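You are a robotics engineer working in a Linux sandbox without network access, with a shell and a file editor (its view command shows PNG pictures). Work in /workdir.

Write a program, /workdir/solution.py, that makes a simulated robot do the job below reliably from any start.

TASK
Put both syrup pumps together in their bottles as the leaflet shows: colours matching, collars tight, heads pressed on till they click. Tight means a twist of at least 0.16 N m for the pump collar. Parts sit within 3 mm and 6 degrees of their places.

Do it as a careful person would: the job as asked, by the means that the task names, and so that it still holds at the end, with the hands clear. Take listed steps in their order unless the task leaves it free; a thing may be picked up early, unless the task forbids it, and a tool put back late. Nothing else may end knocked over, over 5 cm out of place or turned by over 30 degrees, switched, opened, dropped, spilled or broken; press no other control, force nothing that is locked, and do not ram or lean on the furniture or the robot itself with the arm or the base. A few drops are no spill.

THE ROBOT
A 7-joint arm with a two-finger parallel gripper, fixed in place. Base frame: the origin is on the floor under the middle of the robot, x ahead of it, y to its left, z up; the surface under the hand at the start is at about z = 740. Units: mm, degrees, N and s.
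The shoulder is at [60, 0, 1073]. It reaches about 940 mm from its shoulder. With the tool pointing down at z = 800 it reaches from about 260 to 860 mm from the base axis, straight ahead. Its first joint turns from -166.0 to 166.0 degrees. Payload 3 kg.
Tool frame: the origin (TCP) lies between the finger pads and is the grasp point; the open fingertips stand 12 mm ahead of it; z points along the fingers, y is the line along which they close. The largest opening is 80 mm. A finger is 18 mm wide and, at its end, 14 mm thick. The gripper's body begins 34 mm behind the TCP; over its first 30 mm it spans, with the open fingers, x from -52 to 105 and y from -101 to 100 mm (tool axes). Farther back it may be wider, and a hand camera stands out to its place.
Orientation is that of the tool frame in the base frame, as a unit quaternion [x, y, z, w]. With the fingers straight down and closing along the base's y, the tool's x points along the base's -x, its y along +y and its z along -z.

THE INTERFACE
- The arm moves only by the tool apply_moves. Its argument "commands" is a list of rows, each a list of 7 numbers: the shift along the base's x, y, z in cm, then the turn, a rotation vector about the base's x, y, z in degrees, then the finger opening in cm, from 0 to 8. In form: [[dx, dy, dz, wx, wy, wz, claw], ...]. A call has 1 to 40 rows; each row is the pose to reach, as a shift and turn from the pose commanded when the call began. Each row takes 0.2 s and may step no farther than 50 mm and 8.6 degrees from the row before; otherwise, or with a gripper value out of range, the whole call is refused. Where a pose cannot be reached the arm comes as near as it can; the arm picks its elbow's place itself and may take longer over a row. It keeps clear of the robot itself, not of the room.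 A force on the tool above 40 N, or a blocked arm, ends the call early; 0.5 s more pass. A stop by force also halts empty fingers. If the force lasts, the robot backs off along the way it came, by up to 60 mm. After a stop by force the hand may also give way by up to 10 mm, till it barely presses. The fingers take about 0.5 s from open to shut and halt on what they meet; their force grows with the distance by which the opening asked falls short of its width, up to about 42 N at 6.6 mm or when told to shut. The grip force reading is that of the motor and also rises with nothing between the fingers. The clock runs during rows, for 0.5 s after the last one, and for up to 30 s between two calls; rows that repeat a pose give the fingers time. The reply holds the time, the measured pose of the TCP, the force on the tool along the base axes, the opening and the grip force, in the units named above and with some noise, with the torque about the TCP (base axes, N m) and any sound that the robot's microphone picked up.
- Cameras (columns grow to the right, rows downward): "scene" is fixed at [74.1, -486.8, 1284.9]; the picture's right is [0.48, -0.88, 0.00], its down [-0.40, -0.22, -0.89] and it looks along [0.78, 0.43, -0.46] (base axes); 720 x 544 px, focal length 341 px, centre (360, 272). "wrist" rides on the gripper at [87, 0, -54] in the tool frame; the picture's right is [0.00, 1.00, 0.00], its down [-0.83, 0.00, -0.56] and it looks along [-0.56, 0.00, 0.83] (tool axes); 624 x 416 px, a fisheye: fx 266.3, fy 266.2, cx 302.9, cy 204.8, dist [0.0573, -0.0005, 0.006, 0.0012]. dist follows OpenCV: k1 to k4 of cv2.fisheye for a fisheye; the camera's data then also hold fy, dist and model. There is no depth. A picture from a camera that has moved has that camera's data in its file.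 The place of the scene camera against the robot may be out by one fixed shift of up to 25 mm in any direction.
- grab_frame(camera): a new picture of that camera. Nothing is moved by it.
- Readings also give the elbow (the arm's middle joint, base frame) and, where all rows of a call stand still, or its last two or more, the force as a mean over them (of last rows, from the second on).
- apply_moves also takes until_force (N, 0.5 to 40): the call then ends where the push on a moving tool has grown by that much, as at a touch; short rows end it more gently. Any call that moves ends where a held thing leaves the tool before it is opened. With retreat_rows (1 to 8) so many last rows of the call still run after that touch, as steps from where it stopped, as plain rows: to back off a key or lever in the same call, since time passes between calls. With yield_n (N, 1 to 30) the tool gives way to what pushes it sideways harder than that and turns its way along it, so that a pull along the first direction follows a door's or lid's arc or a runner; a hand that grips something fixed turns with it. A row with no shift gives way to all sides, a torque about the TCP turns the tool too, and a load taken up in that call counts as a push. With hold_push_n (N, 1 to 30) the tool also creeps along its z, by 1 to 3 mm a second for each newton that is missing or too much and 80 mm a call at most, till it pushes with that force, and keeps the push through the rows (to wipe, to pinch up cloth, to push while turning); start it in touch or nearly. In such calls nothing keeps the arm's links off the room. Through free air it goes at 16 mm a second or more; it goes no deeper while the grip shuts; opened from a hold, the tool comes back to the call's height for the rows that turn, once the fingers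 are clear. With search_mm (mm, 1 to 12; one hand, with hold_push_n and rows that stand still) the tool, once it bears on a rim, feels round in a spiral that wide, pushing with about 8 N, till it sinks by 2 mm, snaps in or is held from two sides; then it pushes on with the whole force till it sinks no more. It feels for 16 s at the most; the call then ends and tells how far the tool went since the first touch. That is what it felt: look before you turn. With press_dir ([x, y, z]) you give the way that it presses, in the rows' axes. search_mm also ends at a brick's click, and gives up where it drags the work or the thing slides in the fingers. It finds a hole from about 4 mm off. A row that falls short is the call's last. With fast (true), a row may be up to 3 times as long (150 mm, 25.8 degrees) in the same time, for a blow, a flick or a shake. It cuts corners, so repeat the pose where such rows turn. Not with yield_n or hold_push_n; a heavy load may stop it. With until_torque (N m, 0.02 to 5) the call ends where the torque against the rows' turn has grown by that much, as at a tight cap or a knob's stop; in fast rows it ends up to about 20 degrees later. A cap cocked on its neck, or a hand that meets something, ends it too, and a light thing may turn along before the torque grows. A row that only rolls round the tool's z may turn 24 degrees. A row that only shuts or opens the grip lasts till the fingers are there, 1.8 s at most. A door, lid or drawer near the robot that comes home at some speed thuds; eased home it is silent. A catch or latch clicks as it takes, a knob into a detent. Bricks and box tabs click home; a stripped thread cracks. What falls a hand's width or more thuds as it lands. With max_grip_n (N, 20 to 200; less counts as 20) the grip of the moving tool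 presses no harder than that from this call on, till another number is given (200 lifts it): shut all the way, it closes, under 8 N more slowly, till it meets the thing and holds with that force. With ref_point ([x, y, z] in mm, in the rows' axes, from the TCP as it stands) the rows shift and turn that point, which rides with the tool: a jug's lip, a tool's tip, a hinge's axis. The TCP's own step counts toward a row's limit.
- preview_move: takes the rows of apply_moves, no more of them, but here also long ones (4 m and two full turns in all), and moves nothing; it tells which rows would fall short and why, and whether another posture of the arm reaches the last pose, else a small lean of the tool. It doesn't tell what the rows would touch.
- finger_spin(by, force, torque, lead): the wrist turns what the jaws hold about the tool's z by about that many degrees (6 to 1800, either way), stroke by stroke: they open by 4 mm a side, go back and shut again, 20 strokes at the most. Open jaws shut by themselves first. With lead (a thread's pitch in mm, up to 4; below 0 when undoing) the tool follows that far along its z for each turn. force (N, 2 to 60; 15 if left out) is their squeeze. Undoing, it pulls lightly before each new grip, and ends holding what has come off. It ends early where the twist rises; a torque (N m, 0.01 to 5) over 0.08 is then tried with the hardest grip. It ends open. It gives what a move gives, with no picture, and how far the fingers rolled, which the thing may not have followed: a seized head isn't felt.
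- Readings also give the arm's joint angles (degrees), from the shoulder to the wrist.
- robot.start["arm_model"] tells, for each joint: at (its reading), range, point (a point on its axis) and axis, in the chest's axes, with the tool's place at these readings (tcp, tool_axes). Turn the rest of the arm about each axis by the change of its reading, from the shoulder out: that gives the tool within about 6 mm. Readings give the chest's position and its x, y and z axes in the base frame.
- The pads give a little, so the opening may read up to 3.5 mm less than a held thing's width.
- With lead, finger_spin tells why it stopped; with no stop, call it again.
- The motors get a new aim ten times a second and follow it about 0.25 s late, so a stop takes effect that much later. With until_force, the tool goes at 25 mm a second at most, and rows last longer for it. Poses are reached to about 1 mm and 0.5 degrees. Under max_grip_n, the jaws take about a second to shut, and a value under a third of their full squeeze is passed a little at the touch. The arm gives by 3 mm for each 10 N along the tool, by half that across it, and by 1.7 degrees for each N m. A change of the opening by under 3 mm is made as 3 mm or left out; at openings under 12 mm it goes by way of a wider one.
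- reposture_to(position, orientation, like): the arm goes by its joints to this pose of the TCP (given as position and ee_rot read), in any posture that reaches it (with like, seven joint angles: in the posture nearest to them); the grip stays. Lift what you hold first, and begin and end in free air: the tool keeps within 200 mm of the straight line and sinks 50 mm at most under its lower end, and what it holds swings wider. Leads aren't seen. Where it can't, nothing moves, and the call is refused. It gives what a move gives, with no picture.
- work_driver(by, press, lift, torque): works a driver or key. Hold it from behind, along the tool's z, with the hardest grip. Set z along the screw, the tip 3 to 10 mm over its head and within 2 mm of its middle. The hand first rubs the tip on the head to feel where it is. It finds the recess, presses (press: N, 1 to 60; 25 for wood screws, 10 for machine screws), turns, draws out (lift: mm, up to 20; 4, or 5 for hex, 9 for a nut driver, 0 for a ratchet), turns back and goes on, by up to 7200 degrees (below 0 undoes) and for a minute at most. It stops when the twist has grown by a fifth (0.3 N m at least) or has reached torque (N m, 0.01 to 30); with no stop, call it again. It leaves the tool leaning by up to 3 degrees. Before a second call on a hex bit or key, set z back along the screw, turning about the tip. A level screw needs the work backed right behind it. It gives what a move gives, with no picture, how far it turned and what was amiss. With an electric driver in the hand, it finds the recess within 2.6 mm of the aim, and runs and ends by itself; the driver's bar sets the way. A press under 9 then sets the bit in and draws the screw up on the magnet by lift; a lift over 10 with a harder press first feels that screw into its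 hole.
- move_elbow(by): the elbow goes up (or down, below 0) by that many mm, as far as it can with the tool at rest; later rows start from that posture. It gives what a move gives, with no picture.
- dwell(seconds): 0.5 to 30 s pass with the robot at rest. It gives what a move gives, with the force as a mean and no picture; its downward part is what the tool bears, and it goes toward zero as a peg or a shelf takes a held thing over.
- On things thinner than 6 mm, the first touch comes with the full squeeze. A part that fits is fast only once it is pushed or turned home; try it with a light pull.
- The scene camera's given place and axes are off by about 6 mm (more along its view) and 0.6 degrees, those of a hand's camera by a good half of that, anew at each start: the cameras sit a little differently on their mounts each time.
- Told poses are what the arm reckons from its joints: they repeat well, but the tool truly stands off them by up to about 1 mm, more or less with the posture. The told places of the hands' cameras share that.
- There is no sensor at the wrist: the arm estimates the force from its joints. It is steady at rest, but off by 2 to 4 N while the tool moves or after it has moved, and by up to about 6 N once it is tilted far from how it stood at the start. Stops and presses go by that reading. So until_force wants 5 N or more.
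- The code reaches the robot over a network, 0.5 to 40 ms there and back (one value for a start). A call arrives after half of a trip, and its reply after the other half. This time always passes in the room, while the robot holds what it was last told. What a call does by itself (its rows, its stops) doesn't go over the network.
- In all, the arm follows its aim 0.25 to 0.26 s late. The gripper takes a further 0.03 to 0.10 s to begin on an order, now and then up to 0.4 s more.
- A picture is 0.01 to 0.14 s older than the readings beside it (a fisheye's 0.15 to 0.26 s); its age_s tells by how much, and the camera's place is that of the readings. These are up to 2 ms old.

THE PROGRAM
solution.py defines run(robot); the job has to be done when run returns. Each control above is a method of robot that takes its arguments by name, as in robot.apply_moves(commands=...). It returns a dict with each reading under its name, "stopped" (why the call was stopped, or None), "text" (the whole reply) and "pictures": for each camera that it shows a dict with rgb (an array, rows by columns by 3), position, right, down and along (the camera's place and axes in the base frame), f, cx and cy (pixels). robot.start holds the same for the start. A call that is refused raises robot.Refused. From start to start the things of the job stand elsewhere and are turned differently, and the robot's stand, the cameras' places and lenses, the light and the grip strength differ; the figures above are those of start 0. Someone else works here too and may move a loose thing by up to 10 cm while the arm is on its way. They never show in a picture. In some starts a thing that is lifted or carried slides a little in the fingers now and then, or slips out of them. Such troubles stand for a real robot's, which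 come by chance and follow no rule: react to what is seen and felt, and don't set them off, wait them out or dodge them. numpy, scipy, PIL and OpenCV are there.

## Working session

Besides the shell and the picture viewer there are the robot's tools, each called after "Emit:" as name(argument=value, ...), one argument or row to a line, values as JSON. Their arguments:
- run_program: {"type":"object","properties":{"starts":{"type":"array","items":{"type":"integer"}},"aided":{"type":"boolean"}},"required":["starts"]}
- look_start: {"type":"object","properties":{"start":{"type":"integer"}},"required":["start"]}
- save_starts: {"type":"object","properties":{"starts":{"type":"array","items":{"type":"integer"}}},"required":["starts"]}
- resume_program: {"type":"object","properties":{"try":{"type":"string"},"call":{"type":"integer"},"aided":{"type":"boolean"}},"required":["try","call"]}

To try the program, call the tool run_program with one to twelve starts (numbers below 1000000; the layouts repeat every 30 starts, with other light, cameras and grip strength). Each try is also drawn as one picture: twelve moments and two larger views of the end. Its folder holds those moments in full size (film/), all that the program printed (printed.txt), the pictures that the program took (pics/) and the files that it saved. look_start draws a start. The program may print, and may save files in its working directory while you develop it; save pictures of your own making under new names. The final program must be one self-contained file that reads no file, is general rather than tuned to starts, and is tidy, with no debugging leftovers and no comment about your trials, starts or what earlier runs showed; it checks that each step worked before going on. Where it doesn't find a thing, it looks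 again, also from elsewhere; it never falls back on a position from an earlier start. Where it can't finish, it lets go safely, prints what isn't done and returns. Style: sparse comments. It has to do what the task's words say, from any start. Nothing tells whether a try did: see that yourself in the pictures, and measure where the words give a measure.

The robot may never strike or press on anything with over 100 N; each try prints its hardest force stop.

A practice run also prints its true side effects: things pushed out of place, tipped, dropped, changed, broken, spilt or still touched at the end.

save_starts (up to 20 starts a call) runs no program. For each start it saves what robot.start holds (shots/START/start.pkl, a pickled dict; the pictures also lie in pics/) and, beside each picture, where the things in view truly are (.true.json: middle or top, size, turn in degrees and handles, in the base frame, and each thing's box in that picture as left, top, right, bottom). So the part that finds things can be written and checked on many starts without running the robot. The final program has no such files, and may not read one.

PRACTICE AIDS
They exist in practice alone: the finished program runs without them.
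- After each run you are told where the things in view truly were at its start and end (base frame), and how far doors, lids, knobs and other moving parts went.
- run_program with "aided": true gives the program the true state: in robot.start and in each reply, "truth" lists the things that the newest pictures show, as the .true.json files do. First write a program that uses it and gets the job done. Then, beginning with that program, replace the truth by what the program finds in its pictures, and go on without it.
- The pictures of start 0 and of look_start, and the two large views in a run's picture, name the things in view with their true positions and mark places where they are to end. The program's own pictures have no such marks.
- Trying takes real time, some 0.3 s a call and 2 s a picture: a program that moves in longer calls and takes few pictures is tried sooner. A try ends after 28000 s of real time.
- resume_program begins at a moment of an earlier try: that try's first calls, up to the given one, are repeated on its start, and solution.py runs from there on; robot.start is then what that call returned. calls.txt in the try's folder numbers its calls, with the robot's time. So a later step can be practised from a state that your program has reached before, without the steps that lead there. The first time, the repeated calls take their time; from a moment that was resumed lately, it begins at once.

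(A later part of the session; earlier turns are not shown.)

View /workdir/v.jpg

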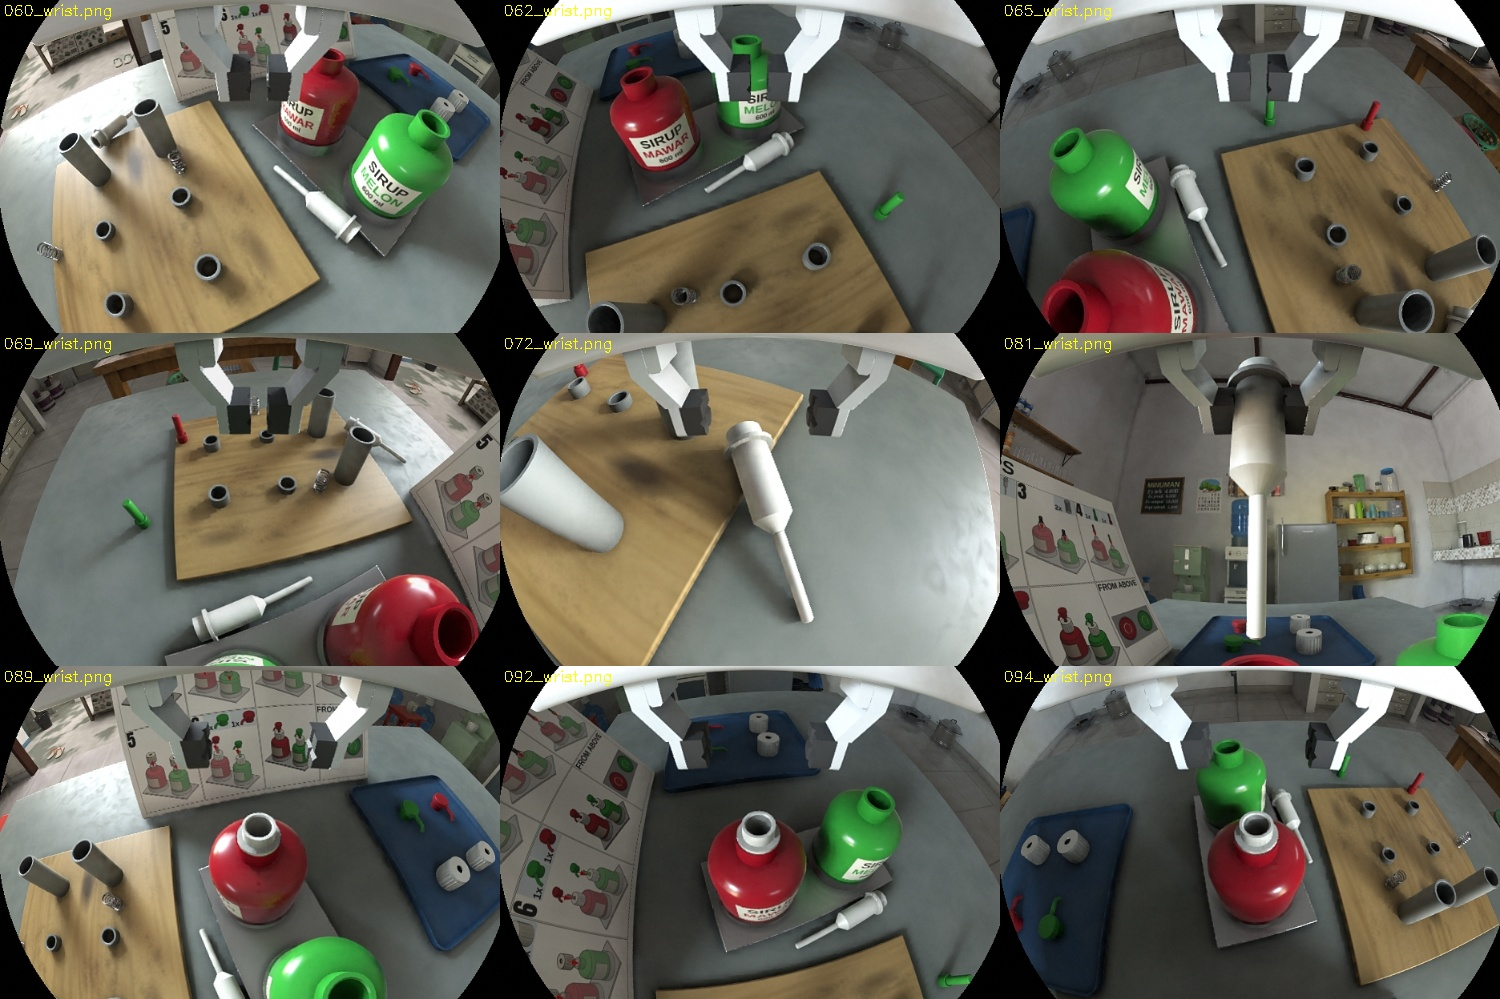

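```bash
cd /workdir; wc -l dev/*.py solution.py; cat dev/e_plan.py
```

```text
    90 dev/a_base.py
   157 dev/b_things.py
   352 dev/c_arm.py
    14 dev/chk.py
    47 dev/col1.py
   215 dev/d_view.py
   293 dev/d_wfind.py
     8 dev/e1.py
    33 dev/e2.py
    10 dev/e3.py
   305 dev/e_plan.py
     5 dev/ed.py
   562 dev/f_job.py
    14 dev/fin.py
  1932 dev/final_023.py
  1939 dev/final_027.py
    15 dev/ft.py
    27 dev/g1.py
    12 dev/g10.py
     8 dev/g11.py
     8 dev/g2.py
    61 dev/g3.py
    61 dev/g3b.py
    16 dev/g4.py
     7 dev/g5.py
    17 dev/g6.py
    37 dev/g7.py
    37 dev/g7b.py
    32 dev/g8.py
    20 dev/g9.py
    20 dev/hand.py
    14 dev/inject.py
    16 dev/inject2.py
    16 dev/lay.py
     8 dev/lay2.py
    16 dev/lay3.py
    35 dev/lib0.py
    18 dev/lint.py
    45 dev/m1.py
    48 dev/m2.py
    54 dev/m3.py
    73 dev/meas.py
    13 dev/meas1.py
    19 dev/meas2.py
    16 dev/meas3.py
     9 dev/mkroom.py
    34 dev/off.py
     9 dev/sh.py
     7 dev/sh2.py
    10 dev/show.py
    17 dev/t1.py
     3 dev/t10.py
    12 dev/t11.py
    22 dev/t12.py
    24 dev/t13.py
    24 dev/t13b.py
    10 dev/t14.py
    26 dev/t2.py
    26 dev/t3.py
    17 dev/t4.py
    37 dev/t5.py
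     9 dev/t6.py
    21 dev/t7.py
    13 dev/t8.py
    19 dev/t9.py
     9 dev/t_kin.py
     7 dev/t_plan.py
    34 dev/z_log.py
  1939 solution.py
  9083 total
# ---------------------------------------------------------------- grasps

# heights along a part's axis: the best one to hold it at, and the lowest from which it can be fitted
HOLDS = {"barrel": (-15, -30), "spring": (27, 22), "plunger": (42, 26), "collar": (35, 35), "head": (18, 4)}
# height of a part's origin: at home, where it may first catch, while its place is looked at, and low enough to let go
PLACES = {
    "barrel": (866, 974, 992, 918),
    "spring": (838, 880, 896, 875),
    "plunger": (868, 880, 896, 875),
    "collar": (854, 887, 945, 864),
    "head": (906, 918, 936, 916.5),
}
SQUAT = ("collar", "head")
TIP = 72.0


class Grasp:
    """A tool pose at a part; the part spans more than its width until the fingers have squared it."""

    def __init__(self, part, pos, rot, opening, width=None, span=None):
        self.part, self.pos, self.rot, self.opening, self.width, self.span = part, pos, rot, opening, width, span
        self.cost = 0.0


def in_tool(part, pos, rot):
    return part.carried(-pos, rot.T, pos)


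def gripped(part, pos, rot):
    """The part in the tool frame, once the fingers have squared and centred it."""
    held = in_tool(part, pos, rot)
    square = held.axis * ([0, 1, 0] if abs(held.axis[1]) > 0.85 else [1, 0, 1])
    held = held.carried(0, turn_onto(held.axis, square), held.at(-held.pos @ held.axis))
    return held.moved(held.pos - held.middle * [0, 1, 0])


def wide_open(part):
    return 2 * part.shape.radius + 16


def posture_cost(room, pos, rot, now=None):
    q, spare = room.kin.solve(pos, rot)
    gap = room.arm_gap(q)
    cost = np.maximum(0, 20 - spare) / 4 + np.maximum(0, 45 - gap) / 10 + np.maximum(0, 20 - np.abs(q[:, 5])) / 12
    if now is not None:
        cost += np.abs(q - now).max(1) / 150
    return np.where((spare > 3) & (gap > 8), cost, np.inf)


def hidden_share(part, eyes, others):
    """How much of the part each eye finds hidden, or set against other things."""
    points = part.skin()[::len(part.shape.skin) // 12]
    hidden, crowded = np.zeros((2, len(eyes), len(points)), bool)
    for other in others:
        if norm(other.middle - part.middle) < 170:
            hidden |= other.blocks(eyes[:, None], points, 1)
            crowded |= other.blocks(eyes[:, None], points, 3, 9)
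    return hidden.mean(1) + 0.3 * crowded.mean(1)


def placings(room, held, bottle, now=None):
    """Tool rotations that set the held part upright into a bottle, with their costs."""
    yaws = heading(bottle.rot[:, 0]) + (np.zeros(1) if held.kind == "head" else np.arange(0, 360, 15.0))
    rot = about_z(yaws) @ held.rot.T
    home, _, high, low = PLACES[held.kind]
    pos = np.array([*bottle.pos[:2], max(home, low - 8)]) - rot @ held.pos
    costs = posture_cost(room, np.vstack([pos, pos + (high - low + 8) * UP]), np.vstack([rot, rot]), now)
    gap = np.min([box_gap(room.points(room.stacks[bottle.colour][1:]), pos, rot, *hand_boxes(0, fingers=False), 30.0),
                  room.hand_gap(pos, rot, wide_open(held), skip=room.stacks[bottle.colour])], 0)
    return rot, costs.reshape(2, -1).mean(0) * 1.5 + np.where(gap < 2, np.inf, (30 - gap) / 10)


def approaches(part, fitting):
    """Tool poses round a part: its width there, the room it needs, the tool's lean against its axis, and a cost."""
    best, lowest = HOLDS[part.kind]
    slim, upright = part.shape.radius < 17, abs(part.axis[2]) > 0.7
    spins = np.arange(0.0, 360, 7.5) if upright else \
        heading(UP @ part.rot) + np.add.outer([0, 180], np.arange(-24.0, 25, 6)).ravel()
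    most = 18 * slim + (0 if fitting or upright else 27 if slim else 18)
    spin, aside, skew, lean = grid(spins, (0.0, -3, 3) if slim and upright else [0.0], np.arange(-most, most + 1, 9.0),
                                   np.arange(-90.0, 91, 5) if fitting else np.arange(-180.0, 180, 5))
    rot = part.rot @ about_z(spin) @ about_x(skew) @ about_y(-lean) @ DOWN
    tilt, roll = angle_between(rot[:, :, 2], -UP), np.abs(rot[:, 2, 1])
    heights = best + np.arange(-90.0, 40, 2)
    i, height = grid(np.flatnonzero((tilt < 51) & (roll < 0.45)), heights[heights >= (lowest if fitting else -200)])
    cos, sin = np.cos(np.radians(lean[i])), np.abs(np.sin(np.radians(lean[i])))
    radius, bottom, top = part.shape.solid.T[..., None]
    middle, reach = height - 2 * cos, 10 * np.abs(cos) + 9 * sin
    overlap = np.minimum(top, middle + reach) - np.maximum(bottom, middle - reach)
    widest = (radius * (overlap > -1.5)).max(0)
    length = (np.maximum(overlap, 0) * (radius == widest)).sum(0)
    cost = (tilt / 25 + 12 * roll + np.abs(skew) / 3 + np.abs(aside) / 1.5)[i] + np.maximum(14 - length, 0) / 3
    cost += np.maximum(14 - length, 0) * np.abs(skew[i]) / 20
    cost += np.minimum(np.abs(height - best) / 6, 2.5)
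    if fitting:
        cost += np.abs(lean[i]) / 12 + 1.5 * (lean[i] < -40) + 4 * (part.kind == "collar") * (lean[i] != 0)
    if part.kind == "head":
        spout = np.abs(np.sin(np.radians(spin[i])))
        cost += np.where((spout > 0.72) & (widest > 15), np.inf, 6 * spout)
    keep = (length > 7.9) & np.isfinite(cost)
    i, width = i[keep], 2 * widest[keep]
    pos = part.at(height[keep]) + aside[i, None] * level(spin[i]) @ part.rot.T
    return pos, rot[i], width, skew[i], lean[i], cost[keep]


def end_approaches(part):
    """The same for taking a short part that lies by its two ends."""
    side, skew, tilt = grid((-90, 90), np.arange(-24.0, 25, 8), np.arange(-50.0, 51, 5))
    rot, each = about_z(heading(part.axis) + side + skew) @ about_y(tilt) @ DOWN, np.ones(len(side))
    cost = 7 + np.abs(skew) / 3 + np.abs(tilt) / 25
    return np.outer(each, part.middle), rot, each * part.shape.high, skew, 0 * each, cost


def shove(firm, before, after):
    """How far a part would push the firm things on its way from one pose to another."""
    share = np.linspace(0, 1, 9)[:, None]
    gaps = firm.query(before + share[..., None] * (after - before), distance_upper_bound=5)[0]
    return ((1 - share) * norm(after - before) * ((gaps < 1.8) & (gaps[0] > 2.5))).max()


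def grasps(room, part, now, fitting, skip, enough):
    """The grasps that are free of all things, the likely best first, as long as their cost is below enough()."""
    options = [approaches(part, fitting)]
    if not fitting and abs(part.axis[2]) < 0.7 and part.kind != "barrel":
        options.append(end_approaches(part))
    pos, rot, width, skew, lean, cost = map(np.concatenate, zip(*options))
    span = width / np.cos(np.radians(skew)) + 20 * np.abs(np.tan(np.radians(skew)))
    for failed in room.failed:
        cost += 6 * ((norm(pos - failed.pos) < 14) & (np.abs(rot[:, :, 1] @ failed.rot[:, 1]) > 0.9))
    skip = [part, *skip]
    cloud, skin = room.points(skip), part.skin()
    firm = KDTree(np.vstack([t.skin() for t in room.holders + room.bottles] + [leaflet_skin(room.leaflet)]))
    for batch in np.array_split(np.argsort(cost), len(cost) // 250 + 1):
        if not len(batch) or cost[batch[0]] >= enough():
            return
        for size in np.unique(span[batch]):
            i = batch[span[batch] == size]
            rise = np.maximum(0, 1.2 - room.height(pos[i], rot[i], size + 8))
            pos[i] += rise[:, None] * unit(UP - rot[i, 2, 1:2] * rot[i, :, 1])
            cost[i] += np.where(rise > 10.5, np.inf, rise / 4)
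            for points, boxes in ((cloud, hand_boxes(size + 8)), (skin, hand_boxes(0, fingers=False))):
                i = i[cost[i] < enough()]
                if len(i):
                    cost[i[box_gap(points, pos[i], rot[i], *boxes, 1.0) < 0.5]] = np.inf
        batch = batch[cost[batch] < enough()]
        if not len(batch):
            continue
        cost[batch] += posture_cost(room, pos[batch], rot[batch], now)
        cost[batch] += 3 * hidden_share(part, pos[batch] + rot[batch] @ (CAMERA - RUN_IN * UP), room.besides(*skip))
        for i, spare in itertools.product(batch[np.argsort(cost[batch])], (9, 6.5, 4)):
            grasp = Grasp(part, pos[i], rot[i], span[i] + 2 * spare, width[i], span[i])
            grasp.cost = cost[i] + (9 - spare) / 2
            if grasp.cost >= enough() or grasp.opening > 80:
                continue
            way = pos[i] + np.vstack([np.outer([0, -13, -26, -RUN_IN], rot[i, :, 2]), np.outer([20, 45, 70], UP)])
            rots, boxes = np.tile(rot[i], (len(way), 1, 1)), hand_boxes(grasp.opening)
            gap = box_gap(cloud, way, rots, *boxes, 8.0).min()
            grasp.cost += (8 - gap) ** 2 / 10
            if gap < 0.5 or grasp.cost >= enough() or room.height(way[:1], rots[:1], grasp.opening)[0] < 0.5:
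                continue
            squared = gripped(part, pos[i], rot[i]).carried(pos[i], rot[i])
            grasp.cost += shove(firm, skin, squared.skin()) / 1.2
            if grasp.cost < enough() and box_gap(skin, way[:2], rots[:2], *boxes, 1.0).min() > 0.5:
                yield grasp, lean[i]


def can_work(room, grasp):
    ends = grasp.pos + [0 * UP, -RUN_IN * grasp.rot[:, 2], 70 * UP]
    return np.isfinite(posture_cost(room, ends, np.array([grasp.rot] * 3))).all()


def best_grasp(room, part, bottle, now, skip=(), limit=25.0):
    """The grasp that best suits both the taking and the fitting, if there is one."""
    best, place_costs = None, {}
    for way_round in [part] + [part.flipped()] * (part.kind == "spring"):
        for grasp, lean in grasps(room, way_round, now, True, [part, *skip], lambda: limit - 0.5):
            held = gripped(way_round, grasp.pos, grasp.rot)
            key = lean, round((held.pos @ held.axis) / 15), part.kind == "head" and round(heading(held.rot[1]))
            if key not in place_costs:
                place_costs[key] = placings(room, held, bottle)[1].min()
            grasp.cost += place_costs[key]
            if grasp.cost < limit and can_work(room, grasp):
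                best, limit, grasp.lean = grasp, grasp.cost, lean
    if best:
        part.pos, part.rot, best.part = best.part.pos, best.part.rot, part
    if best: log("  grasp", part, "cost %.1f" % best.cost, "lean", best.lean, "h", (best.pos - best.part.pos) @ best.part.axis, "open", best.opening, best.pos, best.rot[:, 2] * 10, best.rot[:, 0] * 10)
    return best


def free_spots(room, part):
    """Poses of the part on flat and empty ground, within the rectangle that the work spans; the best first."""
    corners = [slab.rim(100) for slab in (*room.slabs, room.leaflet)] + [t.middle for t in room.loose]
    corners = np.vstack(corners) @ about_z(room.leaflet.yaw)
    first, last = corners.min(0), corners.max(0)
    ground = Slab(about_z(room.leaflet.yaw) @ (first + last) / 2, room.leaflet.yaw, (last - first)[:2], TABLE)
    places = ground.at(*grid(*[np.arange(30 - half, half - 30, 20.0) for half in ground.half]), 0.0)
    cloud, skin = room.points([part]), (part.skin() - part.middle)[::5]
    low, tall = (KDTree(points[:, :2]) for points in (cloud, cloud[cloud[:, 2] > 795]))
    spots = []
    for yaw in np.arange(0, 360, 30.0):
        feet = places[:, None] + skin @ about_z(yaw).T
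        floor, gap = room.floor(feet, 3.0), low.query(feet[..., :2])[0].min(1)
        inside = -ground.outside(feet).max(1)
        cost = norm((places - part.middle)[:, :2]) / 110 + abs(wrap(yaw)) / 120 - np.minimum(inside, 90) / 20
        cost -= np.minimum(gap, 40) / 8 + np.minimum(tall.query(places[:, :2])[0], 130) / 15
        off_rim = np.abs(room.tray.outside(feet)).min(1) > 35
        for i in np.flatnonzero((np.ptp(floor, axis=1) == 0) & (gap > 16) & (inside > 25) & off_rim):
            spots.append((cost[i], places[i] + (floor[i, 0] - skin[:, 2].min()) * UP, yaw))
    for _, middle, yaw in sorted(spots, key=lambda spot: spot[0]):
        yield part.carried(middle - part.middle, about_z(yaw), part.middle)


def needs_tipping(part):
    return part.kind in SQUAT and part.axis[2] < 0.7


def tipped(room, grasp, angle):
    """The gripped part, swung about the closing line toward upright, if the hand can set it down so."""
    held = gripped(grasp.part, grasp.pos, grasp.rot)
    rot = min((turn(a * grasp.rot[:, 1]) @ grasp.rot for a in (-angle, angle)), key=lambda r: r[2, 2])
    laid = held.carried(0, rot)
    gain = angle_between(grasp.part.axis, UP) - angle_between(laid.axis, UP)
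    fall = -room.height((TABLE - laid.skin()[:, 2].min()) * UP[None], rot[None], grasp.opening)[0]
    steep = angle_between(rot[:, 2], -UP) > 54 or (laid.kind == "head" and abs(laid.rot[2, 0]) > 0.45)
    if angle and (gain < angle - 8 or steep or fall > (15 if laid.kind == "head" else 3)):
        return None
    return laid.moved(laid.pos + grasp.pos)


def holds_for_moving(room, part, now, angle, skip=(), limit=35.0):
    """The best few grasps for laying a part down tipped by an angle, each with the part as it will then hang."""
    found = []
    for grasp, _ in grasps(room, part, now, False, skip, lambda: limit):
        laid = tipped(room, grasp, angle)
        if laid and can_work(room, grasp):
            found.append((grasp, laid))
            limit = min(limit, grasp.cost + 1) * (len(found) < 20)
    return sorted(found, key=lambda f: f[0].cost)[:3]


def set_downs(room, grasp, laid):
    """Tool poses that set a gripped part down on free ground, no two of them much alike."""
    held, given = gripped(grasp.part, grasp.pos, grasp.rot), []
    for spot in itertools.islice(free_spots(room, laid), 2500):
        if any(norm(spot.pos - t.pos) < 50 and np.allclose(spot.rot, t.rot) for t in given):
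            continue
        rot = spot.rot @ held.rot.T
        end = Grasp(spot, spot.pos - rot @ held.pos, rot, min(80, grasp.width + 14))
        end.pos += UP * max(0.5, 1.5 - room.height(end.pos[None], rot[None], end.opening)[0])
        if room.hand_gap(end.pos[None], rot[None], end.opening)[0] >= 8 and can_work(room, end):
            given.append(spot)
            yield end


def best_end(room, grasp, laid, bottle, now):
    """Where to set a gripped part down, so that it can be fitted or stood up from there."""
    best = None
    for end in itertools.islice(set_downs(room, grasp, laid), 40):
        limit = best.cost if best else 23
        if angle_between(laid.axis, grasp.part.axis) > 50:
            return end
        if needs_tipping(end.part):
            then = [hold for hold, _ in holds_for_moving(room, end.part, now, TIP, limit=limit)]
        else:
            then = [best_grasp(room, end.part, bottle, now, limit=limit)]
        if any(then):
            best, end.cost = end, then[0].cost
            if best.cost < 13:
                break
    return best


def best_move(room, part, bottle, now, skip=()):
    """A grasp and a pose for setting the part down: tipped toward upright, or where it is easier to take."""
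    for angle in (TIP, 0) if needs_tipping(part) else (0,):
        for grasp, laid in holds_for_moving(room, part, now, angle, skip):
            with room.without(part):
                end = best_end(room, grasp, laid, bottle, now)
            if end:
                return grasp, end
    return None


def best_plan(room, parts, bottle, now, skip=()):
    """A grasp for fitting one of the parts, or else a grasp and a pose for setting one down."""
    plans = [(grasp, None) for grasp in (best_grasp(room, part, bottle, now, skip) for part in parts) if grasp]
    plans = plans or list(filter(None, (best_move(room, part, bottle, now, skip) for part in parts)))
    return min(plans, key=lambda plan: plan[0].cost, default=None)


def next_move(room, parts, bottle, now):
    """The best plan; where another loose part hampers it, that one is moved first."""
    plan = best_plan(room, parts, bottle, now)
    cost = plan[0].cost if plan else np.inf
    unhampered = cost > 25 and len(room.loose) > 1 and best_plan(room, parts, bottle, now, list(room.loose))
    if unhampered and unhampered[0].cost < cost - 8:
        grasp = unhampered[0]
        hand = grasp.pos[None], grasp.rot[None], *hand_boxes(grasp.opening), 99.0
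        in_way = min((t for t in room.loose if t is not grasp.part), key=lambda t: box_gap(t.skin(), *hand)[0])
        plan = best_move(room, in_way, bottle, now) or unhampered
    if plan is None:
        raise Lost(f"there is no way to take the {parts[0]}")
    return plan
```

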